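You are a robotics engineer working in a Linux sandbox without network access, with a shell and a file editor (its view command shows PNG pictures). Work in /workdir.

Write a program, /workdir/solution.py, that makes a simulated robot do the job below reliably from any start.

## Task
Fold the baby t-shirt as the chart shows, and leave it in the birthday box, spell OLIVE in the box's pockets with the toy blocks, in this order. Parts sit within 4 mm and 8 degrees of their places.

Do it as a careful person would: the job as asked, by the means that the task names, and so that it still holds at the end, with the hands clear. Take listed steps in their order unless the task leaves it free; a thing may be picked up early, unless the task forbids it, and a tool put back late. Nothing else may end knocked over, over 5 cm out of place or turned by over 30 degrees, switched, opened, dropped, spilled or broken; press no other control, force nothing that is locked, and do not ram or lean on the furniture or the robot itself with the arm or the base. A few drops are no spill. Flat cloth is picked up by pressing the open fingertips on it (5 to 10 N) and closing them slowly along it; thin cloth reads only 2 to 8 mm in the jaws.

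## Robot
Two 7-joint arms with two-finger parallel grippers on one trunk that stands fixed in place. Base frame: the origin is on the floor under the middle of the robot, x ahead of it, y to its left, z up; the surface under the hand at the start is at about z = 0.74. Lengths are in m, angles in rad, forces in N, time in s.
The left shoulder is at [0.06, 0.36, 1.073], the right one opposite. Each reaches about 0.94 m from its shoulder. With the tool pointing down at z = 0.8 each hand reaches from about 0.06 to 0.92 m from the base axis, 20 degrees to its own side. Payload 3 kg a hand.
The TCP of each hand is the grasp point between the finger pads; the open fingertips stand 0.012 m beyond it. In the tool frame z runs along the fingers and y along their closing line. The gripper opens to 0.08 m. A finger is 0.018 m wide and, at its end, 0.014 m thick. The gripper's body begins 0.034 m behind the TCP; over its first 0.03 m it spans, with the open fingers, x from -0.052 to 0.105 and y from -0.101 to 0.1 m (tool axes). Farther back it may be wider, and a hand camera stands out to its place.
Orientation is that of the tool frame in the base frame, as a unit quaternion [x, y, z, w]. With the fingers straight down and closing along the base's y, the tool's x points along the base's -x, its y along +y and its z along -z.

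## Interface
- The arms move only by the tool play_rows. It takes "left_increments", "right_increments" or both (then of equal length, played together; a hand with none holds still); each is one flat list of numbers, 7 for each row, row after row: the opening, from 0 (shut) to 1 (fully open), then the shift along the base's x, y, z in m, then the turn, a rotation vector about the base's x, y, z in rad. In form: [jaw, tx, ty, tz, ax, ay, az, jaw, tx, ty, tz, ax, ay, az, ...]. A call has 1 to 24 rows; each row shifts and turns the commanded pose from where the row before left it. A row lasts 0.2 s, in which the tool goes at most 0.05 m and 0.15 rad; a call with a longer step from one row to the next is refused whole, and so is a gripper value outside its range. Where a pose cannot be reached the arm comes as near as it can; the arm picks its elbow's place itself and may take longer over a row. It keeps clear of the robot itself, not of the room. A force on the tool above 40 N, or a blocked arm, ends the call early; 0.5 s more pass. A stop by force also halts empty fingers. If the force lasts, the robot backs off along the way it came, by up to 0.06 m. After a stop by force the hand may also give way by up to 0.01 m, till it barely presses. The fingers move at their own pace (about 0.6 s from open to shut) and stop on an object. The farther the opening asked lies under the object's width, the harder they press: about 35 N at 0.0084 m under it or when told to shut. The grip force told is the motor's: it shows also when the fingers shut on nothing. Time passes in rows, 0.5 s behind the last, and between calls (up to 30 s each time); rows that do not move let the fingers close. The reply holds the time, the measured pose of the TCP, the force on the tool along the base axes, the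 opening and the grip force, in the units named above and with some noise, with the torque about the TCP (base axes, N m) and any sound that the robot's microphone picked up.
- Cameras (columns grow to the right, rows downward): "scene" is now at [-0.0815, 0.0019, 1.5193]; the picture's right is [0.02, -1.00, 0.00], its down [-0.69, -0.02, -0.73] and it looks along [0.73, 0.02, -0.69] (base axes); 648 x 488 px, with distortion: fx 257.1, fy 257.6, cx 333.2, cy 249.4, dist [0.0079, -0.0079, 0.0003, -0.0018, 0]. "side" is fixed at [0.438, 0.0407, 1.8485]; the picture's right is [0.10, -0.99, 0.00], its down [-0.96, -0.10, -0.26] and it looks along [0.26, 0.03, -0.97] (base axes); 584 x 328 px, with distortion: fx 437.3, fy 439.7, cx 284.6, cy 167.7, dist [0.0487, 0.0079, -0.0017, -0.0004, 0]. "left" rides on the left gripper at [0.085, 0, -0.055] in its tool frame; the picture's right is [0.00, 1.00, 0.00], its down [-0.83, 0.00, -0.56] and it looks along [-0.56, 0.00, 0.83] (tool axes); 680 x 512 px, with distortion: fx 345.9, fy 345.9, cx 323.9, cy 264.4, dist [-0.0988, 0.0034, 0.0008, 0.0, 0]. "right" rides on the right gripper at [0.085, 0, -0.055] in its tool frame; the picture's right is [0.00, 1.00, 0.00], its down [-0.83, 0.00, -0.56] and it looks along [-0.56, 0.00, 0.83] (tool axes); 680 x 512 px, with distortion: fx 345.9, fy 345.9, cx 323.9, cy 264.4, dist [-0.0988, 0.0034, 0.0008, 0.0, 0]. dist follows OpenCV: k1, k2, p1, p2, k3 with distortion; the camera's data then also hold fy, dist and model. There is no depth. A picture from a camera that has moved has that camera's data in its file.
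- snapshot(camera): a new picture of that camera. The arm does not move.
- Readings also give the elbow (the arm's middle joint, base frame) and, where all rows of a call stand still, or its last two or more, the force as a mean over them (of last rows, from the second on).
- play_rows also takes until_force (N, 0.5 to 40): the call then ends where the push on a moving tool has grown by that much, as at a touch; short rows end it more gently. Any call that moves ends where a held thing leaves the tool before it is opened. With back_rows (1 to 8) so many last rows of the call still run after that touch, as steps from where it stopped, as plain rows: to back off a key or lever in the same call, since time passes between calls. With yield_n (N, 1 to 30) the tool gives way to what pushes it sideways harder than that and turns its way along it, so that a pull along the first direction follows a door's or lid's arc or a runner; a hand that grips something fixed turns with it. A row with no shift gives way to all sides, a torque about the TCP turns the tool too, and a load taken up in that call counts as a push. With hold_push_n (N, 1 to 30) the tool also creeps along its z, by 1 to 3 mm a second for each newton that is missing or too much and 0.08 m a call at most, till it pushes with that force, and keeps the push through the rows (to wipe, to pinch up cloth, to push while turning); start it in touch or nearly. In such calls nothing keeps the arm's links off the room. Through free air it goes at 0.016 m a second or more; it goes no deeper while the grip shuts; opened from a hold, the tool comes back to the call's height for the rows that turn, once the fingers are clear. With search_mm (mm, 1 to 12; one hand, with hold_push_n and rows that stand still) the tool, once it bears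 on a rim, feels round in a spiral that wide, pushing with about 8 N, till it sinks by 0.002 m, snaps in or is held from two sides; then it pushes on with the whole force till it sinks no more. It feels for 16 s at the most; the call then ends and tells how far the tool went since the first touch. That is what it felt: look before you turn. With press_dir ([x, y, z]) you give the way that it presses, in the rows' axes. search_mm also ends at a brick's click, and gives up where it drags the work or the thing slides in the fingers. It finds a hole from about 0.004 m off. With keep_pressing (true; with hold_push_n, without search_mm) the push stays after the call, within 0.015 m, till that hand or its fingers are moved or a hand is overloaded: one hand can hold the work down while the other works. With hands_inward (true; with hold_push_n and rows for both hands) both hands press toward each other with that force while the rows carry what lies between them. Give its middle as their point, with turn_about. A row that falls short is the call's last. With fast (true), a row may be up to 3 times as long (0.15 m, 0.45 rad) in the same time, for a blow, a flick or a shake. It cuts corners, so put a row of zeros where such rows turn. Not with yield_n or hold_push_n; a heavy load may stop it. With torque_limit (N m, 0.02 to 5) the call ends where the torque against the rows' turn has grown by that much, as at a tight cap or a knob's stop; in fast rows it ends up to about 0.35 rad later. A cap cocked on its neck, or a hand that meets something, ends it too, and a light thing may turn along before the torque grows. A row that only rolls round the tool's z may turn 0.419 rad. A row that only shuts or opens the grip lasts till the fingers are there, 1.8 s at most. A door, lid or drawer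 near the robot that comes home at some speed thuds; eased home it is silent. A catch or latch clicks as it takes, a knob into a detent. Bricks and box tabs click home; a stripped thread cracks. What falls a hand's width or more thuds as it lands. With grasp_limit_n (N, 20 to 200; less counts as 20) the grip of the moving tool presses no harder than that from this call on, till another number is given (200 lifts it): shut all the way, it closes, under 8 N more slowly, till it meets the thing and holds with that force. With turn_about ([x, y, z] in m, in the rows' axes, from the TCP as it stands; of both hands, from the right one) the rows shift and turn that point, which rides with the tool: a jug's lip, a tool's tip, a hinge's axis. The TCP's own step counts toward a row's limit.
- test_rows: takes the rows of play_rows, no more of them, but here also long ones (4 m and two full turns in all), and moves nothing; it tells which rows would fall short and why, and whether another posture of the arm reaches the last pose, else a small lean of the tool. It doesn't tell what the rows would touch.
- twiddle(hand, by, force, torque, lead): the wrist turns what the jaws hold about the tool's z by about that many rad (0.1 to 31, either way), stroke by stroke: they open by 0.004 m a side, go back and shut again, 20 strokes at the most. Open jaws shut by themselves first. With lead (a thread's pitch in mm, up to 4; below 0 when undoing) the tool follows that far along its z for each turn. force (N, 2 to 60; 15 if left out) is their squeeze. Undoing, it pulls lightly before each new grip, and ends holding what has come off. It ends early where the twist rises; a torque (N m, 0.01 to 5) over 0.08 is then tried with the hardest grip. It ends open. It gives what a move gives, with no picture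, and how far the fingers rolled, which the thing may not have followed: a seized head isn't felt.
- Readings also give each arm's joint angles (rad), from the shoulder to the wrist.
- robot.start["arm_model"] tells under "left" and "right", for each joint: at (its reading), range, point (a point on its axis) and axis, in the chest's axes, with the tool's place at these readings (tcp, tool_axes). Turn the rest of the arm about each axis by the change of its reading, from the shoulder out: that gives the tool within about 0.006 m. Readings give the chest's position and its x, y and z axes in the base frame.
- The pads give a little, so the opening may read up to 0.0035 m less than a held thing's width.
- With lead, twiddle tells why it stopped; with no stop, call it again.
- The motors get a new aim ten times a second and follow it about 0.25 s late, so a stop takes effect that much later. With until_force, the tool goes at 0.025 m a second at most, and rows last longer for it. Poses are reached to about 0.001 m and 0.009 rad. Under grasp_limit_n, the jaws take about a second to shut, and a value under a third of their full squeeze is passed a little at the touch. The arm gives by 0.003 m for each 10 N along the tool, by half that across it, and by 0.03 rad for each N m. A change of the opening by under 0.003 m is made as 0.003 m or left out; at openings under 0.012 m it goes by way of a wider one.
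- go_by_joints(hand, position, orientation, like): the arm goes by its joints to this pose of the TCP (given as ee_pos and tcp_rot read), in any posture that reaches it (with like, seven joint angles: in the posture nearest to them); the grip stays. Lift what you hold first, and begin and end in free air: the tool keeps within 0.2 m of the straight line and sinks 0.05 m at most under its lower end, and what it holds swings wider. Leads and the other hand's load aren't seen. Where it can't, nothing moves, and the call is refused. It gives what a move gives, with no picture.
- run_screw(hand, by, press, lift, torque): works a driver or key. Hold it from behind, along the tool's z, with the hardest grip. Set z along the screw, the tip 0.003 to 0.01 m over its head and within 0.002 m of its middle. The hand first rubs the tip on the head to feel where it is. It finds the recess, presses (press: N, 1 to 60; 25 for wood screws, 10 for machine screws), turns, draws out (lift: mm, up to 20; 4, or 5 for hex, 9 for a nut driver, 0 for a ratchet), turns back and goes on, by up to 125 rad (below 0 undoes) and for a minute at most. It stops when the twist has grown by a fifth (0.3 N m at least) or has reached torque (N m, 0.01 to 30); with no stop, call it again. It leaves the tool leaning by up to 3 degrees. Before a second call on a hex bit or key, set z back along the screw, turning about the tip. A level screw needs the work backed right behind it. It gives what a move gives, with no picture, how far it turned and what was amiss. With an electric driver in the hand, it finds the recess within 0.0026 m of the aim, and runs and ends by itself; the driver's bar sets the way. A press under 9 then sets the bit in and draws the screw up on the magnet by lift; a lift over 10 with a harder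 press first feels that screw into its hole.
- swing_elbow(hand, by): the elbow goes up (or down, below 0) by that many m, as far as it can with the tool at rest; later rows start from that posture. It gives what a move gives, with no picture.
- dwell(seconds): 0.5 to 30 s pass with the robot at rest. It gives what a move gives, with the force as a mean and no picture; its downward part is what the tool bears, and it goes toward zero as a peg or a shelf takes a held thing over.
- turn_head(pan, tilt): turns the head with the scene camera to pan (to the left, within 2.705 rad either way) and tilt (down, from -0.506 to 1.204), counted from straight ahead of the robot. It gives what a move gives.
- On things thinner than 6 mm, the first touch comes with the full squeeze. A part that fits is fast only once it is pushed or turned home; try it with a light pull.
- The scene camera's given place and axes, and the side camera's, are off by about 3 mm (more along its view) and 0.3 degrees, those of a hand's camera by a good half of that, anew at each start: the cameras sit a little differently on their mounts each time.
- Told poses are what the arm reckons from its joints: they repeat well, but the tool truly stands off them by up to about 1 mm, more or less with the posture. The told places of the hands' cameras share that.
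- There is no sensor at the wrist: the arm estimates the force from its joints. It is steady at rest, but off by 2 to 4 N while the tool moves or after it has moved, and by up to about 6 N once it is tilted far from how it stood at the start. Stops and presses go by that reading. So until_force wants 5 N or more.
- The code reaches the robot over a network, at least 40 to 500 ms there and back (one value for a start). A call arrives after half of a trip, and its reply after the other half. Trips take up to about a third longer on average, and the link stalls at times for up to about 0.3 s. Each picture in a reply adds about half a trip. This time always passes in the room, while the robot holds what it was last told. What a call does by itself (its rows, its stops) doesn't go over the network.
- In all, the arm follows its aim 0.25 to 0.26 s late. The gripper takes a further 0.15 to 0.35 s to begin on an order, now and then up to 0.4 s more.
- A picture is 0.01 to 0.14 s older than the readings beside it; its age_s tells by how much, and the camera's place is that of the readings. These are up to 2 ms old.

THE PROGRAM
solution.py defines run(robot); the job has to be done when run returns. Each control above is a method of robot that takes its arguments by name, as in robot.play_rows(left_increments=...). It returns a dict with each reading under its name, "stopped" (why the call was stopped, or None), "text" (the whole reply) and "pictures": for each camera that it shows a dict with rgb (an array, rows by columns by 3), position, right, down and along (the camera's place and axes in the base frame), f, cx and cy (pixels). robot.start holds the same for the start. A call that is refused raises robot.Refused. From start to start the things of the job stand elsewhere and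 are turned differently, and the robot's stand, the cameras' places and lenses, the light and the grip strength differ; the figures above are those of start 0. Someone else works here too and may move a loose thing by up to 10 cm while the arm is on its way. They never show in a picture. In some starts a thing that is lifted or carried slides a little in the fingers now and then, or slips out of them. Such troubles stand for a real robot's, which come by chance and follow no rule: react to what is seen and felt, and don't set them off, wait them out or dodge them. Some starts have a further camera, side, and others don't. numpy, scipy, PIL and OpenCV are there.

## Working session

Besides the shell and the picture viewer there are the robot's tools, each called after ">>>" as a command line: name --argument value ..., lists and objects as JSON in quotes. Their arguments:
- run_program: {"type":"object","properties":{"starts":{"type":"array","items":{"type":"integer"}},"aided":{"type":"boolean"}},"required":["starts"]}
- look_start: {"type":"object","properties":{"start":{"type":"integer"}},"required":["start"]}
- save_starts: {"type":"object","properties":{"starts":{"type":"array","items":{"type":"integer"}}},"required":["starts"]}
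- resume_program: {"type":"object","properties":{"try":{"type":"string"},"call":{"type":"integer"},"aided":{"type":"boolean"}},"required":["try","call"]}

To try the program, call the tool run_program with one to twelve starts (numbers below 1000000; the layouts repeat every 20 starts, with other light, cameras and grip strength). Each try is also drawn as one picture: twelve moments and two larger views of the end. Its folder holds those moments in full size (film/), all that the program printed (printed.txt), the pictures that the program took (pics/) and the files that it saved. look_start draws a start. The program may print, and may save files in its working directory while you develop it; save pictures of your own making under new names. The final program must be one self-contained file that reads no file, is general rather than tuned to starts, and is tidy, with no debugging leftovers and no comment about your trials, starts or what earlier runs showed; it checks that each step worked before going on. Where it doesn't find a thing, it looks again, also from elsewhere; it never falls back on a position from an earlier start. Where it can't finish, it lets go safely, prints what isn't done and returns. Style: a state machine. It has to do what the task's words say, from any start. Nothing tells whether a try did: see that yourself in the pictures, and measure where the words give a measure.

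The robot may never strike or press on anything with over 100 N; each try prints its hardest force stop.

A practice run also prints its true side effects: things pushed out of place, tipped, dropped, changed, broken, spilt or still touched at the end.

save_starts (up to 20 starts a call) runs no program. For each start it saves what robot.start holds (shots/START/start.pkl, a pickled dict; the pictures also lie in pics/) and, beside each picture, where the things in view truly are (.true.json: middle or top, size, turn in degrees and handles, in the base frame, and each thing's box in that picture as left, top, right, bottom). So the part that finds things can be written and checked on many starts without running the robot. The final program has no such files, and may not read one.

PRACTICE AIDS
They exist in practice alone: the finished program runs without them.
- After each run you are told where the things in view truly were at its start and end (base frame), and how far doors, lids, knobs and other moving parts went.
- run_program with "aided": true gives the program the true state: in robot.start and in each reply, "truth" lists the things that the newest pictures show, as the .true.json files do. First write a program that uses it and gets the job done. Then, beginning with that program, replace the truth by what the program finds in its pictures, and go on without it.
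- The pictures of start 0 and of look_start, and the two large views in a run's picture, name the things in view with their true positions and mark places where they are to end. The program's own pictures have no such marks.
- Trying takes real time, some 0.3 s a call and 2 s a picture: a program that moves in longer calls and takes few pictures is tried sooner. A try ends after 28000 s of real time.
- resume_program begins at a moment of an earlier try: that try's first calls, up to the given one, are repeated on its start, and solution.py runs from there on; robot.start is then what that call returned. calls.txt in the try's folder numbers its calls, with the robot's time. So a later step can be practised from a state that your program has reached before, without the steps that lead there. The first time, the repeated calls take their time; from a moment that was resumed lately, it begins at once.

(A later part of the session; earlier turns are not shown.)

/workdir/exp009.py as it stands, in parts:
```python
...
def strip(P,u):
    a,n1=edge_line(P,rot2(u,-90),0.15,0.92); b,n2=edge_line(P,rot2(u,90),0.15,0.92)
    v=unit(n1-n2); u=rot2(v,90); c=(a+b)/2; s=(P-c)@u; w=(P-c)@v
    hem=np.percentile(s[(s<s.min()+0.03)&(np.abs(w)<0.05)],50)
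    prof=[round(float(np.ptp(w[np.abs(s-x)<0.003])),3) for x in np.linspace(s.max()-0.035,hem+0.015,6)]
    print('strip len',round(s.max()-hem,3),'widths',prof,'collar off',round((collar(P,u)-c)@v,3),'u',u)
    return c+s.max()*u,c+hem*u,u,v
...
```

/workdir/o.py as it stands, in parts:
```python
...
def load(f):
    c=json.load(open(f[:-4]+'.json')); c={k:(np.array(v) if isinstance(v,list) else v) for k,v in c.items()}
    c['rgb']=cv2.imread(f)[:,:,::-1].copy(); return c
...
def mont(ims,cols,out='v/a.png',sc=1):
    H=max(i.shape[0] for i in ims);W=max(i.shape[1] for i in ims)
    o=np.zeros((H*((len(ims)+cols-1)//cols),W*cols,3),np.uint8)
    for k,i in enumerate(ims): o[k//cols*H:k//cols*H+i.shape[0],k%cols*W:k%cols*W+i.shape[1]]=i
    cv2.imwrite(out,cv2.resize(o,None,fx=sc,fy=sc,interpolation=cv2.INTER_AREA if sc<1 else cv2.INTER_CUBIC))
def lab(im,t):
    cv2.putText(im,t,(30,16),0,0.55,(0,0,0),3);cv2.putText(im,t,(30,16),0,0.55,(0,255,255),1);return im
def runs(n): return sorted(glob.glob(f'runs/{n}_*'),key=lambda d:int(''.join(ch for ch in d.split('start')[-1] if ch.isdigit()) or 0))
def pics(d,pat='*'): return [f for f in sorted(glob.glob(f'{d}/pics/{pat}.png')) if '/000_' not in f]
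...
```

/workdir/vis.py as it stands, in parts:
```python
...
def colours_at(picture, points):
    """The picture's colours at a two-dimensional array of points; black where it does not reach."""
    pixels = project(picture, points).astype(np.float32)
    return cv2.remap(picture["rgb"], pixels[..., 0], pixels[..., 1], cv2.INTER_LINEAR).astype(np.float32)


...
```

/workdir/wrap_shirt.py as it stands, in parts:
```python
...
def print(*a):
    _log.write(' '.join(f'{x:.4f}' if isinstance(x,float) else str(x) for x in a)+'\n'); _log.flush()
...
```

>>> run_program --starts '[0,1,2,3,4,5,6,7,8,9,10,11]' --aided true

```text
start 0: the program ran to its end; ended at 169 s after 66 calls; force stops 0; side effects: none; picture: runs/034_start0/film.png
truly, at the start (base frame, m): birthday box top [0.69, -0.3, 0.744], turned -90.0 degrees; baby t-shirt middle [0.769, 0.098, 0.761], its own corners (two of the hem, then the upper outer ends) [[0.739, 0.003, 0.742], [0.78, 0.033, 0.762], [0.884, 0.055, 0.743], [0.702, 0.172, 0.741]], the middle of its top edge [0.86, 0.1, 0.748], 27% lying open; red toy block middle [0.803, 0.412, 0.756], turned -82.0 degrees; orange toy block middle [0.664, 0.36, 0.756], turned -122.0 degrees; green toy block middle [0.767, 0.355, 0.756], turned -94.0 degrees; blue toy block middle [0.732, 0.478, 0.756], turned -71.0 degrees; purple toy block middle [0.638, 0.447, 0.756], turned -115.0 degrees; birthday box middle [0.725, -0.3, 0.757], turned -90.0 degrees; folding chart middle [1.048, -0.005, 0.873], turned -86.0 degrees
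truly, at the end (base frame, m): birthday box top [0.69, -0.3, 0.744], turned -90.0 degrees; baby t-shirt middle [0.655, 0.071, 0.74], its own corners (two of the hem, then the upper outer ends) [[0.787, -0.096, 0.749], [0.555, -0.116, 0.753], [0.499, 0.128, 0.67], [0.84, 0.181, 0.754]], the middle of its top edge [0.633, 0.226, 0.742], 93% lying open; red toy block middle [0.803, 0.412, 0.756], turned -82.0 degrees; orange toy block middle [0.664, 0.36, 0.756], turned -122.0 degrees; green toy block middle [0.767, 0.355, 0.756], turned -94.0 degrees; blue toy block middle [0.732, 0.478, 0.756], turned -71.0 degrees; purple toy block middle [0.638, 0.447, 0.756], turned -115.0 degrees; birthday box middle [0.725, -0.3, 0.757], turned -90.0 degrees

start 1: the program ran to its end; ended at 176 s after 82 calls; force stops 0; side effects: wj tee is still touched; picture: runs/034_start1/film.png
truly, at the start (base frame, m): birthday box top [0.69, -0.3, 0.744], turned -90.0 degrees; baby t-shirt middle [0.769, 0.097, 0.761], its own corners (two of the hem, then the upper outer ends) [[0.739, 0.002, 0.742], [0.781, 0.033, 0.762], [0.884, 0.055, 0.743], [0.702, 0.171, 0.741]], the middle of its top edge [0.86, 0.099, 0.748], 27% lying open; red toy block middle [0.809, 0.44, 0.756], turned -116.0 degrees; orange toy block middle [0.739, 0.314, 0.756], turned -159.0 degrees; green toy block middle [0.874, 0.474, 0.756], turned -92.0 degrees; blue toy block middle [0.812, 0.368, 0.756], turned -36.0 degrees; purple toy block middle [0.615, 0.444, 0.756], turned -104.0 degrees; birthday box middle [0.725, -0.3, 0.757], turned -90.0 degrees
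truly, at the end (base frame, m): birthday box top [0.69, -0.3, 0.744], turned -90.0 degrees; baby t-shirt middle [0.742, 0.04, 0.746], its own corners (two of the hem, then the upper outer ends) [[0.67, 0.023, 0.752], [0.825, -0.153, 0.759], [0.584, -0.069, 0.748], [0.833, 0.242, 0.741]], the middle of its top edge [0.652, 0.136, 0.742], 68% lying open; red toy block middle [0.809, 0.44, 0.756], turned -116.0 degrees; orange toy block middle [0.739, 0.314, 0.756], turned -159.0 degrees; green toy block middle [0.874, 0.474, 0.756], turned -92.0 degrees; blue toy block middle [0.812, 0.368, 0.756], turned -36.0 degrees; purple toy block middle [0.615, 0.444, 0.756], turned -104.0 degrees; birthday box middle [0.725, -0.3, 0.757], turned -90.0 degrees

start 2: the program ran to its end; ended at 157 s after 60 calls; force stops 0; side effects: none; picture: runs/034_start2/film.png
truly, at the start (base frame, m): birthday box top [0.69, -0.3, 0.744], turned -90.0 degrees; baby t-shirt middle [0.769, 0.097, 0.761], its own corners (two of the hem, then the upper outer ends) [[0.739, 0.002, 0.742], [0.781, 0.033, 0.762], [0.884, 0.055, 0.743], [0.702, 0.171, 0.741]], the middle of its top edge [0.86, 0.099, 0.748], 27% lying open; red toy block middle [0.852, 0.311, 0.756], turned -55.0 degrees; orange toy block middle [0.735, 0.345, 0.756], turned -96.0 degrees; green toy block middle [0.903, 0.421, 0.756], turned -66.0 degrees; blue toy block middle [0.823, 0.408, 0.756], turned -44.0 degrees; purple toy block middle [0.628, 0.421, 0.756], turned -77.0 degrees; birthday box middle [0.725, -0.3, 0.757], turned -90.0 degrees
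truly, at the end (base frame, m): birthday box top [0.69, -0.3, 0.744], turned -90.0 degrees; baby t-shirt middle [0.66, 0.081, 0.741], its own corners (two of the hem, then the upper outer ends) [[0.791, -0.083, 0.747], [0.558, -0.098, 0.751], [0.503, 0.137, 0.681], [0.847, 0.194, 0.752]], the middle of its top edge [0.639, 0.235, 0.742], 95% lying open; red toy block middle [0.852, 0.311, 0.756], turned -55.0 degrees; orange toy block middle [0.735, 0.345, 0.756], turned -96.0 degrees; green toy block middle [0.903, 0.421, 0.756], turned -66.0 degrees; blue toy block middle [0.823, 0.408, 0.756], turned -44.0 degrees; purple toy block middle [0.628, 0.421, 0.756], turned -77.0 degrees; birthday box middle [0.725, -0.3, 0.757], turned -90.0 degrees

start 3: the program ran to its end; ended at 202 s after 85 calls; force stops 0; side effects: none; picture: runs/034_start3/film.png
truly, at the start (base frame, m): birthday box top [0.69, -0.3, 0.744], turned -90.0 degrees; baby t-shirt middle [0.769, 0.097, 0.761], its own corners (two of the hem, then the upper outer ends) [[0.739, 0.002, 0.742], [0.781, 0.033, 0.762], [0.884, 0.055, 0.743], [0.702, 0.171, 0.741]], the middle of its top edge [0.86, 0.099, 0.748], 27% lying open; red toy block middle [0.702, 0.294, 0.756], turned -90.0 degrees; orange toy block middle [0.568, 0.457, 0.756], turned -143.0 degrees; green toy block middle [0.865, 0.318, 0.756], turned -85.0 degrees; blue toy block middle [0.753, 0.294, 0.756], turned -72.0 degrees; purple toy block middle [0.754, 0.365, 0.756], turned -99.0 degrees
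truly, at the end (base frame, m): birthday box top [0.69, -0.3, 0.744], turned -90.0 degrees; baby t-shirt middle [0.654, 0.068, 0.74], its own corners (two of the hem, then the upper outer ends) [[0.782, -0.101, 0.747], [0.546, -0.113, 0.756], [0.501, 0.127, 0.666], [0.838, 0.177, 0.75]], the middle of its top edge [0.635, 0.221, 0.742], 92% lying open; red toy block middle [0.702, 0.294, 0.756], turned -90.0 degrees; orange toy block middle [0.568, 0.457, 0.756], turned -143.0 degrees; green toy block middle [0.865, 0.318, 0.756], turned -85.0 degrees; blue toy block middle [0.753, 0.294, 0.756], turned -72.0 degrees; purple toy block middle [0.754, 0.365, 0.756], turned -99.0 degrees; birthday box middle [0.725, -0.3, 0.757], turned -90.0 degrees

start 4: the program ran to its end; ended at 450 s after 160 calls; force stops 1, the hardest at 40 N; side effects: none; picture: runs/034_start4/film.png
truly, at the start (base frame, m): birthday box top [0.69, -0.3, 0.744], turned -90.0 degrees; baby t-shirt middle [0.769, 0.097, 0.761], its own corners (two of the hem, then the upper outer ends) [[0.739, 0.002, 0.742], [0.781, 0.033, 0.762], [0.884, 0.055, 0.743], [0.702, 0.171, 0.741]], the middle of its top edge [0.86, 0.099, 0.748], 27% lying open; red toy block middle [0.719, 0.331, 0.756], turned -79.0 degrees; orange toy block middle [0.581, 0.294, 0.756], turned -93.0 degrees; green toy block middle [0.908, 0.329, 0.756], turned -85.0 degrees; blue toy block middle [0.604, 0.453, 0.756], turned -32.0 degrees; purple toy block middle [0.747, 0.459, 0.756], turned -68.0 degrees; birthday box middle [0.725, -0.3, 0.757], turned -90.0 degrees
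truly, at the end (base frame, m): birthday box top [0.69, -0.3, 0.744], turned -90.0 degrees; baby t-shirt middle [0.698, 0.07, 0.752], its own corners (two of the hem, then the upper outer ends) [[0.661, 0.116, 0.769], [0.811, 0.173, 0.75], [0.58, 0.211, 0.746], [0.79, -0.076, 0.749]], the middle of its top edge [0.624, 0.017, 0.742], 53% lying open; red toy block middle [0.719, 0.331, 0.756], turned -79.0 degrees; orange toy block middle [0.581, 0.294, 0.756], turned -93.0 degrees; green toy block middle [0.908, 0.329, 0.756], turned -85.0 degrees; blue toy block middle [0.604, 0.453, 0.756], turned -32.0 degrees; purple toy block middle [0.747, 0.459, 0.756], turned -68.0 degrees; folding chart middle [1.044, 0.112, 0.873], turned -89.0 degrees; birthday box middle [0.725, -0.3, 0.757], turned -90.0 degrees

start 5: the program ran to its end; ended at 176 s after 68 calls; force stops 0; side effects: none; picture: runs/034_start5/film.png
truly, at the start (base frame, m): birthday box top [0.69, -0.3, 0.744], turned -90.0 degrees; baby t-shirt middle [0.769, 0.098, 0.761], its own corners (two of the hem, then the upper outer ends) [[0.739, 0.003, 0.742], [0.78, 0.033, 0.762], [0.884, 0.055, 0.743], [0.702, 0.172, 0.741]], the middle of its top edge [0.86, 0.1, 0.748], 27% lying open; red toy block middle [0.926, 0.3, 0.756], turned -120.0 degrees; orange toy block middle [0.6, 0.441, 0.756], turned -102.0 degrees; green toy block middle [0.824, 0.295, 0.756], turned -95.0 degrees; blue toy block middle [0.643, 0.323, 0.756], turned -51.0 degrees; purple toy block middle [0.757, 0.379, 0.756], turned -141.0 degrees; birthday box middle [0.725, -0.3, 0.757], turned -90.0 degrees
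truly, at the end (base frame, m): birthday box top [0.69, -0.3, 0.744], turned -90.0 degrees; baby t-shirt middle [0.666, 0.072, 0.741], its own corners (two of the hem, then the upper outer ends) [[0.801, -0.094, 0.753], [0.558, -0.111, 0.751], [0.502, 0.134, 0.682], [0.858, 0.182, 0.749]], the middle of its top edge [0.649, 0.227, 0.742], 95% lying open; red toy block middle [0.926, 0.3, 0.756], turned -120.0 degrees; orange toy block middle [0.6, 0.441, 0.756], turned -102.0 degrees; green toy block middle [0.824, 0.295, 0.756], turned -95.0 degrees; blue toy block middle [0.643, 0.323, 0.756], turned -51.0 degrees; purple toy block middle [0.757, 0.379, 0.756], turned -141.0 degrees; birthday box middle [0.725, -0.3, 0.757], turned -90.0 degrees

start 6: the program ran to its end; ended at 98 s after 34 calls; force stops 0; side effects: none; picture: runs/034_start6/film.png
truly, at the start (base frame, m): birthday box top [0.69, -0.3, 0.744], turned -90.0 degrees; baby t-shirt middle [0.769, 0.098, 0.761], its own corners (two of the hem, then the upper outer ends) [[0.739, 0.003, 0.742], [0.78, 0.033, 0.762], [0.884, 0.055, 0.743], [0.702, 0.172, 0.741]], the middle of its top edge [0.86, 0.1, 0.748], 27% lying open; red toy block middle [0.762, 0.28, 0.756], turned -82.0 degrees; orange toy block middle [0.587, 0.352, 0.756], turned -96.0 degrees; green toy block middle [0.85, 0.3, 0.756], turned -49.0 degrees; blue toy block middle [0.7, 0.328, 0.756], turned -46.0 degrees; purple toy block middle [0.751, 0.391, 0.756], turned -112.0 degrees; birthday box middle [0.725, -0.3, 0.757], turned -90.0 degrees
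truly, at the end (base frame, m): birthday box top [0.69, -0.3, 0.744], turned -90.0 degrees; baby t-shirt middle [0.673, 0.093, 0.742], its own corners (two of the hem, then the upper outer ends) [[0.791, -0.086, 0.752], [0.552, -0.083, 0.75], [0.497, 0.172, 0.703], [0.863, 0.171, 0.754]], the middle of its top edge [0.671, 0.249, 0.742], 95% lying open; red toy block middle [0.762, 0.28, 0.756], turned -82.0 degrees; orange toy block middle [0.587, 0.352, 0.756], turned -96.0 degrees; green toy block middle [0.85, 0.3, 0.756], turned -49.0 degrees; blue toy block middle [0.7, 0.328, 0.756], turned -46.0 degrees; purple toy block middle [0.751, 0.391, 0.756], turned -112.0 degrees; birthday box middle [0.725, -0.3, 0.757], turned -90.0 degrees

start 7: the program ran to its end; ended at 445 s after 170 calls; force stops 0; side effects: wj tee is still touched; picture: runs/034_start7/film.png
truly, at the start (base frame, m): birthday box top [0.69, -0.3, 0.744], turned -90.0 degrees; baby t-shirt middle [0.769, 0.097, 0.761], its own corners (two of the hem, then the upper outer ends) [[0.739, 0.002, 0.742], [0.781, 0.033, 0.762], [0.884, 0.055, 0.743], [0.702, 0.171, 0.741]], the middle of its top edge [0.86, 0.099, 0.748], 27% lying open; red toy block middle [0.783, 0.332, 0.756], turned -98.0 degrees; orange toy block middle [0.676, 0.31, 0.756], turned -118.0 degrees; green toy block middle [0.886, 0.319, 0.756], turned -59.0 degrees; blue toy block middle [0.848, 0.444, 0.756], turned -60.0 degrees; purple toy block middle [0.59, 0.318, 0.756], turned -73.0 degrees; birthday box middle [0.725, -0.3, 0.757], turned -90.0 degrees
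truly, at the end (base frame, m): birthday box top [0.69, -0.3, 0.744], turned -90.0 degrees; baby t-shirt middle [0.747, 0.043, 0.745], its own corners (two of the hem, then the upper outer ends) [[0.582, 0.169, 0.742], [0.603, -0.082, 0.742], [0.821, -0.15, 0.746], [0.829, 0.24, 0.754]], the middle of its top edge [0.755, 0.047, 0.747], 74% lying open; red toy block middle [0.783, 0.332, 0.756], turned -98.0 degrees; orange toy block middle [0.676, 0.31, 0.756], turned -118.0 degrees; green toy block middle [0.886, 0.319, 0.756], turned -59.0 degrees; blue toy block middle [0.848, 0.444, 0.756], turned -60.0 degrees; purple toy block middle [0.59, 0.318, 0.756], turned -73.0 degrees; birthday box middle [0.725, -0.3, 0.757], turned -90.0 degrees

start 8: the program ran to its end; ended at 313 s after 113 calls; force stops 0; side effects: none; picture: runs/034_start8/film.png
truly, at the start (base frame, m): birthday box top [0.69, -0.3, 0.744], turned -90.0 degrees; baby t-shirt middle [0.769, 0.097, 0.761], its own corners (two of the hem, then the upper outer ends) [[0.739, 0.002, 0.742], [0.781, 0.033, 0.762], [0.884, 0.055, 0.743], [0.702, 0.171, 0.741]], the middle of its top edge [0.86, 0.099, 0.748], 27% lying open; red toy block middle [0.715, 0.296, 0.756], turned -51.0 degrees; orange toy block middle [0.708, 0.357, 0.756], turned -93.0 degrees; green toy block middle [0.867, 0.342, 0.756], turned -102.0 degrees; blue toy block middle [0.857, 0.442, 0.756], turned -43.0 degrees; purple toy block middle [0.79, 0.461, 0.756], turned -96.0 degrees; birthday box middle [0.725, -0.3, 0.757], turned -90.0 degrees
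truly, at the end (base frame, m): birthday box top [0.69, -0.3, 0.744], turned -90.0 degrees; baby t-shirt middle [0.744, 0.05, 0.745], its own corners (two of the hem, then the upper outer ends) [[0.58, 0.179, 0.742], [0.591, -0.077, 0.75], [0.824, -0.142, 0.748], [0.835, 0.249, 0.754]], the middle of its top edge [0.76, 0.055, 0.748], 77% lying open; red toy block middle [0.715, 0.296, 0.756], turned -51.0 degrees; orange toy block middle [0.708, 0.357, 0.756], turned -93.0 degrees; green toy block middle [0.867, 0.342, 0.756], turned -102.0 degrees; blue toy block middle [0.857, 0.442, 0.756], turned -43.0 degrees; purple toy block middle [0.79, 0.461, 0.756], turned -96.0 degrees; birthday box middle [0.725, -0.3, 0.757], turned -90.0 degrees

start 9: the program ran to its end; ended at 172 s after 78 calls; force stops 0; side effects: wj tee is still touched; picture: runs/034_start9/film.png
truly, at the start (base frame, m): birthday box top [0.69, -0.5, 0.744], turned -90.0 degrees; baby t-shirt middle [0.769, -0.103, 0.761], its own corners (two of the hem, then the upper outer ends) [[0.739, -0.198, 0.742], [0.78, -0.167, 0.762], [0.884, -0.145, 0.743], [0.702, -0.029, 0.741]], the middle of its top edge [0.86, -0.101, 0.748], 27% lying open; red toy block middle [0.75, 0.15, 0.756], turned -89.0 degrees; orange toy block middle [0.593, 0.129, 0.756], turned -155.0 degrees; green toy block middle [0.827, 0.268, 0.756], turned -83.0 degrees; blue toy block middle [0.693, 0.092, 0.756], turned -37.0 degrees; purple toy block middle [0.675, 0.244, 0.756], turned -118.0 degrees
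truly, at the end (base frame, m): birthday box top [0.69, -0.5, 0.744], turned -90.0 degrees; baby t-shirt middle [0.723, -0.13, 0.745], its own corners (two of the hem, then the upper outer ends) [[0.795, -0.332, 0.742], [0.661, -0.172, 0.741], [0.816, 0.073, 0.746], [0.559, -0.235, 0.746]], the middle of its top edge [0.63, -0.028, 0.742], 70% lying open; red toy block middle [0.75, 0.15, 0.756], turned -89.0 degrees; orange toy block middle [0.593, 0.129, 0.756], turned -155.0 degrees; green toy block middle [0.827, 0.268, 0.756], turned -83.0 degrees; blue toy block middle [0.698, 0.094, 0.756], turned -21.0 degrees; purple toy block middle [0.675, 0.244, 0.756], turned -118.0 degrees; birthday box middle [0.725, -0.5, 0.757], turned -90.0 degrees; folding chart middle [1.014, -0.157, 0.873], turned -97.0 degrees; tissue pack middle [1.12, -0.61, 0.773], turned -93.0 degrees; tissue pack middle [1.12, -0.61, 0.751], turned -87.0 degrees; tissue pack middle [1.12, -0.61, 0.795], turned -87.0 degrees

start 10: the program ran to its end; ended at 278 s after 100 calls; force stops 0; side effects: none; picture: runs/034_start10/film.png
truly, at the start (base frame, m): birthday box top [0.69, -0.3, 0.744], turned -90.0 degrees; baby t-shirt middle [0.769, 0.098, 0.761], its own corners (two of the hem, then the upper outer ends) [[0.739, 0.003, 0.742], [0.78, 0.033, 0.762], [0.884, 0.055, 0.743], [0.702, 0.172, 0.741]], the middle of its top edge [0.86, 0.1, 0.748], 27% lying open; red toy block middle [0.785, 0.329, 0.756], turned -59.0 degrees; orange toy block middle [0.661, 0.353, 0.756], turned -101.0 degrees; green toy block middle [0.944, 0.369, 0.756], turned -50.0 degrees; blue toy block middle [0.599, 0.433, 0.756], turned -4.0 degrees; purple toy block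 middle [0.725, 0.413, 0.756], turned -114.0 degrees
truly, at the end (base frame, m): birthday box top [0.69, -0.3, 0.744], turned -90.0 degrees; baby t-shirt middle [0.659, 0.068, 0.74], its own corners (two of the hem, then the upper outer ends) [[0.799, -0.096, 0.748], [0.554, -0.114, 0.747], [0.499, 0.129, 0.674], [0.841, 0.178, 0.748]], the middle of its top edge [0.64, 0.221, 0.742], 94% lying open; red toy block middle [0.785, 0.329, 0.756], turned -59.0 degrees; orange toy block middle [0.661, 0.353, 0.756], turned -101.0 degrees; green toy block middle [0.944, 0.369, 0.756], turned -50.0 degrees; blue toy block middle [0.599, 0.433, 0.756], turned -4.0 degrees; purple toy block middle [0.725, 0.413, 0.756], turned -114.0 degrees; birthday box middle [0.725, -0.3, 0.757], turned -90.0 degrees

start 11: the program ran to its end; ended at 360 s after 152 calls; force stops 0; side effects: none; picture: runs/034_start11/film.png
truly, at the start (base frame, m): birthday box top [0.69, -0.3, 0.744], turned -90.0 degrees; baby t-shirt middle [0.769, 0.097, 0.761], its own corners (two of the hem, then the upper outer ends) [[0.739, 0.002, 0.742], [0.781, 0.033, 0.762], [0.884, 0.055, 0.743], [0.702, 0.171, 0.741]], the middle of its top edge [0.86, 0.099, 0.748], 27% lying open; red toy block middle [0.737, 0.351, 0.756], turned -97.0 degrees; orange toy block middle [0.587, 0.418, 0.756], turned -150.0 degrees; green toy block middle [0.819, 0.34, 0.756], turned -93.0 degrees; blue toy block middle [0.851, 0.45, 0.756], turned -69.0 degrees; purple toy block middle [0.686, 0.291, 0.756], turned -140.0 degrees; birthday box middle [0.725, -0.3, 0.757], turned -90.0 degrees
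truly, at the end (base frame, m): birthday box top [0.69, -0.3, 0.744], turned -90.0 degrees; baby t-shirt middle [0.691, 0.102, 0.744], its own corners (two of the hem, then the upper outer ends) [[0.504, 0.189, 0.72], [0.56, -0.038, 0.744], [0.827, -0.057, 0.749], [0.684, 0.268, 0.749]], the middle of its top edge [0.845, 0.155, 0.745], 88% lying open; red toy block middle [0.737, 0.351, 0.756], turned -97.0 degrees; orange toy block middle [0.587, 0.418, 0.756], turned -150.0 degrees; green toy block middle [0.819, 0.34, 0.756], turned -93.0 degrees; blue toy block middle [0.851, 0.45, 0.756], turned -69.0 degrees; purple toy block middle [0.686, 0.291, 0.756], turned -140.0 degrees; birthday box middle [0.725, -0.3, 0.757], turned -90.0 degrees; folding chart middle [1.095, 0.161, 0.873], turned -81.0 degrees
```

```bash
cd /workdir; cat > st.py <<'E'
import o,re,sys
for d in o.runs(sys.argv[1]):
    out=''
    for l in open(d+'/log.txt'):
        l=l.rstrip()
        m=re.match(r'\d+ s: (\w+)',l)
        if l.startswith('exp'): out=l+' |'
        elif m: out+=' '+m[1].replace('turn_shirt','ts').replace('open_wide','OW').replace('take_side','TS').replace('spread','sp').replace('gather','G')
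        elif l.startswith('    flat'): out+='(%d)'%(float(l.split(']')[1].split()[1])*100)
        elif l.startswith('    ends'): out+='(%d)'%(float(l.split()[-1])*1000)
        elif l.startswith('    pinch') and len(sys.argv)>2: out+='<'+','.join('%d'%round(float(w)*1e4) for w in re.findall(r"\), ([\d.e-]+),",l))+'>'
        elif re.match(r'    (STOP|pinch|hem|side|band|box|final|neck|tuck|  |saw|seat|letter|took|down|pockets|over|touch)',l) or l.startswith('real'): pass
        elif l.startswith('    '): out+=' ['+l.strip()[:50]+']'
        elif 'Error' in l or 'Trouble' in l: out+=' !!'+l[:90]
    print(out,'\n')
E
python3 st.py 034 b
```

```text
exp 0 left 0 4 | open_heap<17,29><16><17> [test: the held thing left the tool] OW(356)<31,34> TS<0,0><40,38> sp(60) ts(61)<17,20><20> sp(98) ts(94)<20,22> sp(100) [if self.fold_side(frame, points, FAR, self.FAR_LIN] [def stop(*a): raise KeyError('spread')] !!KeyError: 'spread' 

exp 1 right 0 4 | open_heap<13,27><21> [test: the held thing left the tool] OW(378)<25,19> TS<0><0><0> [a pinch missed the cloth] TS<0><0><0> [a pinch missed the cloth] TS<0><0><0> [a pinch missed the cloth] G<21> OW(372)<32,21> TS<0><0><0> [a pinch missed the cloth] [job.run(job.open_heap)] [~~~~~~~^^^^^^^^^^^^^^^] [raise Trouble(f"too many tries; the last step was ] !!<run_path>.Trouble: too many tries; the last step was take_side 

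exp 2 left 1 4 | open_heap<18,32> sp(57) ts(55)<21,28> [test: the held thing left the tool] OW(322)<24,35> TS<0,0><0,0><21,21> sp(75) ts(88)<18,24> sp(100) [if self.fold_side(frame, points, FAR, self.FAR_LIN] [def stop(*a): raise KeyError('spread')] !!KeyError: 'spread' 

exp 3 right 1 4 | open_heap<15,38><19> sp(76) ts(87)<23,23> [test: the held thing left the tool] OW(368)<27,30> TS<0><0><0> [a pinch missed the cloth] TS<0,0><30,34> sp(51) ts(51)<23,19> sp(100) ts(95)<19,23> sp(99) [if self.fold_side(frame, points, FAR, self.FAR_LIN] [def stop(*a): raise KeyError('spread')] !!KeyError: 'spread' 

exp 4 left 2 4 | open_heap<20,31> sp(78) ts(81)<23,23> sp(100) ts(96)<20,31> [test: the held thing left the tool] OW(337)<12,27><20> TS<31,31> sp(32) ts(29)<0,31><0><0> [a pinch missed the cloth] ts(26)<0,39><0><20> sp(0) G<23> OW(225) G<31> OW(265)<35,20> TS<23,31> sp(30) [stopped in row 4 (right hand): the force on the to] sp(33) ts(27) G<31> OW(313)<27,55> TS<23,35> [job.run(job.open_heap)] [~~~~~~~^^^^^^^^^^^^^^^] [raise Trouble(f"too many tries; the last step was ] !!<run_path>.Trouble: too many tries; the last step was spread 

exp 5 right 2 4 | open_heap<18,29> sp(71) ts(77)<21,26> sp(98) ts(96)<18,26> [test: the held thing left the tool] OW(376)<36,21> TS<31,29> sp(62) ts(60)<21,31> sp(99) [if self.fold_side(frame, points, FAR, self.FAR_LIN] [def stop(*a): raise KeyError('spread')] !!KeyError: 'spread' 

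exp 6 left 0 9 | open_heap<16,29><16><16> [test: the held thing left the tool] OW(341)<36,26> TS<29,21> sp(98) [if self.fold_side(frame, points, FAR, self.FAR_LIN] [def stop(*a): raise KeyError('spread')] !!KeyError: 'spread' 

exp 7 right 0 9 | open_heap<14,32><32> [test: the held thing left the tool] OW(362)<29,18> TS<22> OW(366)<32,36> TS<14><14><0> [a pinch missed the cloth] TS<14><14><0> [a pinch missed the cloth] TS<14><14><14> OW(366)<29,22> TS<22> OW(373)<32,32> TS<14><0><18> OW(366)<29,18> TS<18> OW(369)<25,32> TS<0><0><0> [a pinch missed the cloth] G<22> OW(376)<29,32> TS<0><0><0> [a pinch missed the cloth] [job.run(job.open_heap)] [~~~~~~~^^^^^^^^^^^^^^^] [raise Trouble(f"too many tries; the last step was ] !!<run_path>.Trouble: too many tries; the last step was take_side 

exp 8 left 1 9 | open_heap<19,44> sp(74) ts(79)<19,22> [test: the held thing left the tool] OW(342)<0,37><19> TS<19> OW(367)<30,44> TS<0><0><0> [a pinch missed the cloth] TS<0><0><0> [a pinch missed the cloth] TS<0><0><0> [a pinch missed the cloth] G<22> OW(376)<37,33> TS<0><0><0> [a pinch missed the cloth] [job.run(job.open_heap)] [~~~~~~~^^^^^^^^^^^^^^^] [raise Trouble(f"too many tries; the last step was ] !!<run_path>.Trouble: too many tries; the last step was take_side 

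exp 9 right 1 9 | open_heap<18,35> sp(63) ts(75)<18,18> [test: the held thing left the tool] OW(363)<35,21> TS<0><0><0> [a pinch missed the cloth] TS<0,0><0,0><0,0> [a pinch missed the cloth] TS<0,0><0,0><0,0> [a pinch missed the cloth] G<14><14><0> [a pinch missed the cloth] [job.run(job.open_heap)] [~~~~~~~^^^^^^^^^^^^^^^] [raise Trouble(f"too many tries; the last step was ] !!<run_path>.Trouble: too many tries; the last step was gather 

exp 10 left 2 9 | open_heap<14,38><16><17> sp(79) ts(87)<16,20><19> sp(96) ts(96)<19,23> [test: the held thing left the tool] OW(360)<34,0><20> TS<22,26> sp(57) ts(53)<25,0><0><14> sp(91) ts(91)<25,26> sp(99) [if self.fold_side(frame, points, FAR, self.FAR_LIN] [def stop(*a): raise KeyError('spread')] !!KeyError: 'spread' 

exp 11 right 2 9 | open_heap<16,27><16><19> sp(67) ts(68)<22,19> sp(100) ts(97)<19,19> [test: the held thing left the tool] OW(353)<43,19> TS<14,16><0,19><11> sp(26) ts(22)<22,19> sp(34) ts(26)<19,24> sp(29) ts(27)<19,30> sp(32) G<0><0><0> [a pinch missed the cloth] G<0><0><0> [a pinch missed the cloth] G<0><0><0> [a pinch missed the cloth] G<0><0><0> [a pinch missed the cloth] [job.run(job.open_heap)] [~~~~~~~^^^^^^^^^^^^^^^] [raise Trouble(f"too many tries; the last step was ] !!<run_path>.Trouble: too many tries; the last step was gather 
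```

```bash
cd /workdir; cat > tv.py <<'E'
"""top views of every look in a run's tries: tv.py RUN starts [first] [count]"""
import o,re,sys,numpy as np,cv2,vis as S
ims=[]; first=int(sys.argv[3]) if len(sys.argv)>3 else 0; cnt=int(sys.argv[4]) if len(sys.argv)>4 else 6
for k in sys.argv[2].split(','):
    d=f'runs/{sys.argv[1]}_start{k}'; fs=[f for f in o.pics(d) if 'scene' not in f]
    sts=[m[1] for l in open(d+'/log.txt') if (m:=re.match(r'\d+ s: (\w+)',l))]
    i0=next((i for i,s in enumerate(sts) if s in('open_wide','gather')),0)+first
    lane=-0.15 if int(k)%20==9 else 0.05
    for i in range(i0,i0+cnt):
        if i>=min(len(fs),len(sts)): ims.append(np.zeros_like(ims[0])); continue
        X,Y=np.meshgrid(np.arange(0.95,0.47,-0.0021),np.arange(lane+0.26,lane-0.26,-0.0021),indexing='ij')
        im=S.colours_at(o.load(fs[i]),np.dstack([X,Y,0*X+0.746]))[:,:,::-1]; im=cv2.convertScaleAbs(im,alpha=1.6,beta=-40).copy()
        ims.append(o.lab(im,k+' '+sts[i]))
o.mont(ims,cnt)
E
python3 tv.py 034 1,4,7,8,9,11 0 6
```

```text
(no output)
```

View /workdir/v/a.png

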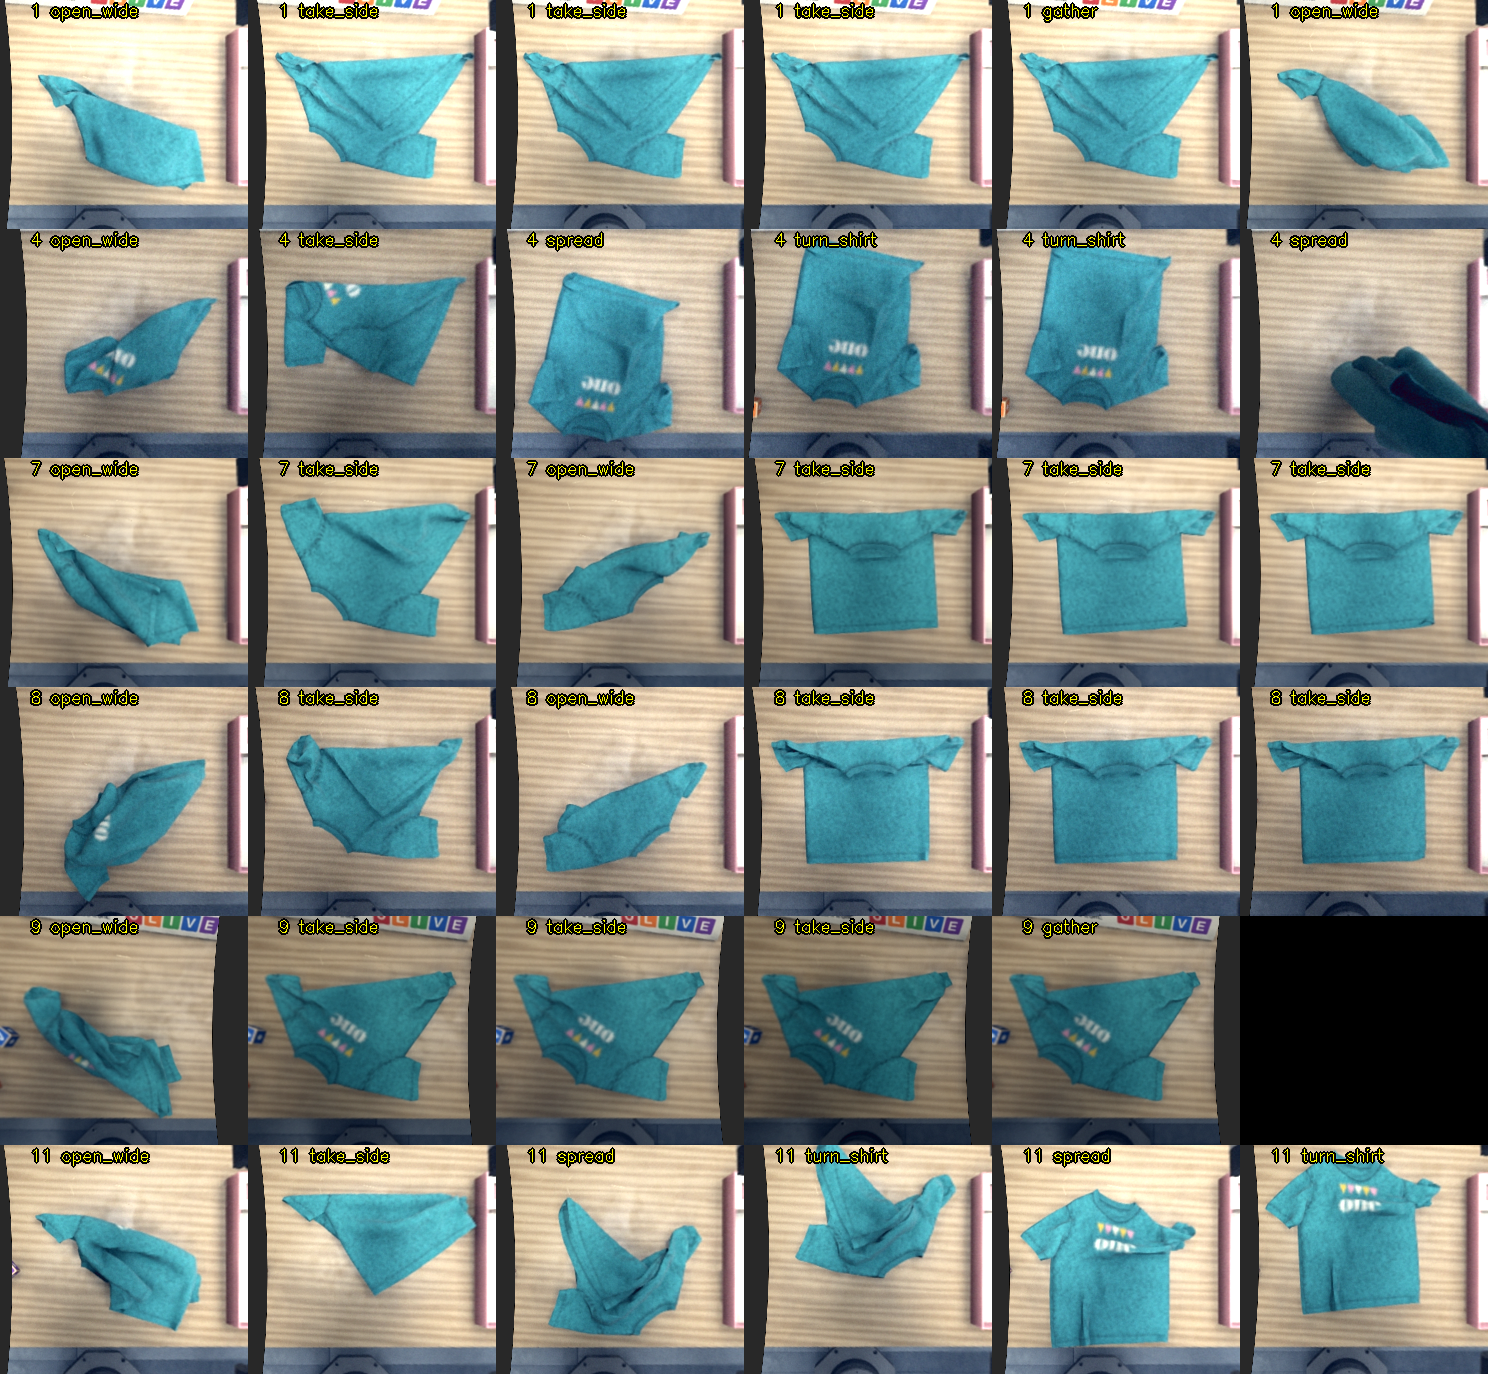

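```bash
cd /workdir; for k in 0 1 2 3 9 11; do echo == $k; grep -A3 "take_side" runs/034_start$k/log.txt | grep "pinch {\|side" | sed 's/array//g; s/  */ /g' | cut -c1-200 | head -7; done; grep -A12 "take_side" runs/034_start2/log.txt | grep "pinch {" | sed 's/array//g; s/  */ /g' | head -4; grep "pinch {" runs/034_start4/log.txt | sed 's/array//g; s/  */ /g' | sed -n 6,14p
```

```text
== 0
59 s: take_side
 side [ 0.599 -0.0682] [ 0.83 -0.1612] 0.1600 [0.7373 0.0476]
 pinch {'left': (([ 0.6202, -0.0377, 0.8917, -90. , -0.3241, -2.1068]), 0.0, 27.4), 'right': (([ 0.7882, -0.1675, 0.862 , 90.1621, -1.2152, -0.2448]), 0.0, 24.4)}
== 1
53 s: take_side
 side [ 0.578 -0.0705] [ 0.834 -0.1605] 0.1930 [0.726 0.0417]
 pinch {'right': (([ 0.5924, -0.0597, 0.7634, 90.1621, 0.0809, 0.0812]), 0.0, 31.6)}
74 s: take_side
 side [ 0.578 -0.0673] [ 0.832 -0.1613] 0.1710 [0.726 0.0413]
 pinch {'right': (([ 0.5941, -0.0623, 0.7628, 90. , 0.2431, 0.081 ]), 0.0, 31.3)}
95 s: take_side
== 2
95 s: take_side
 side [ 0.629 -0.0114] [ 0.839 -0.1224] 0.1090 [0.7566 0.0668]
 pinch {'left': (([ 0.6425, 0.0021, 0.8712, -89.8379, -0.0793, -1.2157]), 0.0, 21.1), 'right': (([ 0.8329, -0.1092, 0.8503, 52.2056, -7.4562, -2.504 ]), 0.0, 22.3)}
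== 3
86 s: take_side
 side [ 0.59 -0.0795] [ 0.833 -0.1675] 0.1880 [0.73 0.036]
 pinch {'right': (([ 0.6052, -0.0695, 0.7656, 89.919 , 0.243 , 0.0808]), 0.0, 22.0)}
106 s: take_side
 side [ 0.59 -0.077] [ 0.831 -0.168] 0.1620 [0.7306 0.0363]
 pinch {'left': (([ 0.6351, -0.0371, 0.9148, -89.8379, 0.0044, -3.0788]), 0.0, 21.6), 'right': (([ 0.7828, -0.1771, 0.8633, 90.081 , -1.0525, -0.4056]), 0.0, 21.5)}
 pinch {'left': (([ 0.6039, -0.0666, 0.7552, -90. , -0. , 0.1621]), 0.003, 27.8), 'right': (([ 0.8232, -0.1516, 0.7543, 89.8379, -1.297 , -0.3223]), 0.0034, 28.3)}
== 9
94 s: take_side
 side [ 0.563 -0.2415] [ 0.828 -0.3175] 0.1860 [ 0.7123 -0.1298]
 pinch {'right': (([ 0.5775, -0.2323, 0.7641, 90.1621, 0.0807, 0.2432]), 0.0, 31.1)}
114 s: take_side
 side [ 0.5623 -0.2388] [ 0.8273 -0.3178] 0.1630 [ 0.7121 -0.1298]
 pinch {'left': (([ 0.5697, -0.2012, 0.8527, -90. , 0.1621, 0.3242]), 0.0, 28.6), 'right': (([ 0.8208, -0.3047, 0.8483, 90.3242, 0.0005, -0.1621]), 0.0, 29.9)}
 pinch {'left': (([ 0.5705, -0.2071, 0.8341, -90. , 0.1621, 0.3242]), 0.0, 31.2), 'right': (([ 0.8201, -0.3057, 0.8107, 90.1621, -0.1621, -0.0002]), 0.0, 31.0)}
== 11
137 s: take_side
 side [0.635 0.0422] [ 0.84 -0.1468] 0.0830 [0.7722 0.0167]
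 pinch {'left': (([ 0.6488, 0.0393, 0.7551, -89.5138, -0.4062, 0.2414]), 0.0014, 36.6), 'right': (([ 0.8338, -0.1327, 0.7616, 60.1163, -5.9499, -1.8533]), 0.0016, 36.1)}
 pinch {'left': (([ 0.6425, 0.0021, 0.8712, -89.8379, -0.0793, -1.2157]), 0.0, 21.1), 'right': (([ 0.8329, -0.1092, 0.8503, 52.2056, -7.4562, -2.504 ]), 0.0, 22.3)}
 pinch {'left': (([ 0.6423, 0.0016, 0.8569, -89.8379, -0.0793, -1.2157]), 0.0, 22.5), 'right': (([ 0.8336, -0.1101, 0.8109, 52.3593, -7.5573, -2.3092]), 0.0, 22.7)}
 pinch {'left': (([ 0.6472, -0.0003, 0.7566, -89.8379, -0.1623, 0.1619]), 0.0021, 29.3), 'right': (([ 0.8299, -0.1015, 0.7573, 52.3593, -7.8146, -2.5636]), 0.0021, 29.0)}
 pinch {'left': (([ 0.6346, -0.0271, 0.7557, -90.081 , 0.243 , 0.0808]), 0.0031, 22.6), 'right': (([ 0.8425, -0.1303, 0.7571, 46.4425, -8.8409, -2.6696]), 0.0031, 22.1)}
 pinch {'left': (([ 0.5998, 0.1567, 0.7575, -90. , 0.2431, -0.081 ]), 0.0, 6.0), 'right': (([ 0.6291, -0.0471, 0.7565, 89.5951, 0.0006, 0.162 ]), 0.0031, 22.1)}
 pinch {'left': (([ 0.6028, 0.1545, 0.7557, -90. , -0.081 , -0.081 ]), 0.0, 16.9)}
 pinch {'left': (([ 0.6052, 0.1524, 0.7557, -90.1621, -0.4865, -0.1614]), 0.0, 14.6)}
 pinch {'left': (([ 0.5924, 0.154 , 0.7568, -89.8379, -0.0809, -0.0812]), 0.0, 9.3), 'right': (([ 0.6323, -0.0486, 0.7565, 89.8379, -0. , -0. ]), 0.0039, 22.0)}
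 pinch {'left': (([ 0.5949, 0.1531, 0.7555, -89.8379, 0.0809, 0.0812]), 0.0, 17.1)}
 pinch {'left': (([ 0.5981, 0.1513, 0.7558, -90.081 , -0.162 , 0.0001]), 0.002, 21.8)}
 pinch {'left': (([ 0.6391, 0.0329, 0.7693, -89.6758, -0.0817, 0.2429]), 0.0023, 21.8)}
 pinch {'left': (([ 0.7896, 0.2318, 0.7609, -90.1621, -0.0002, -0.1621]), 0.0031, 22.1)}
```

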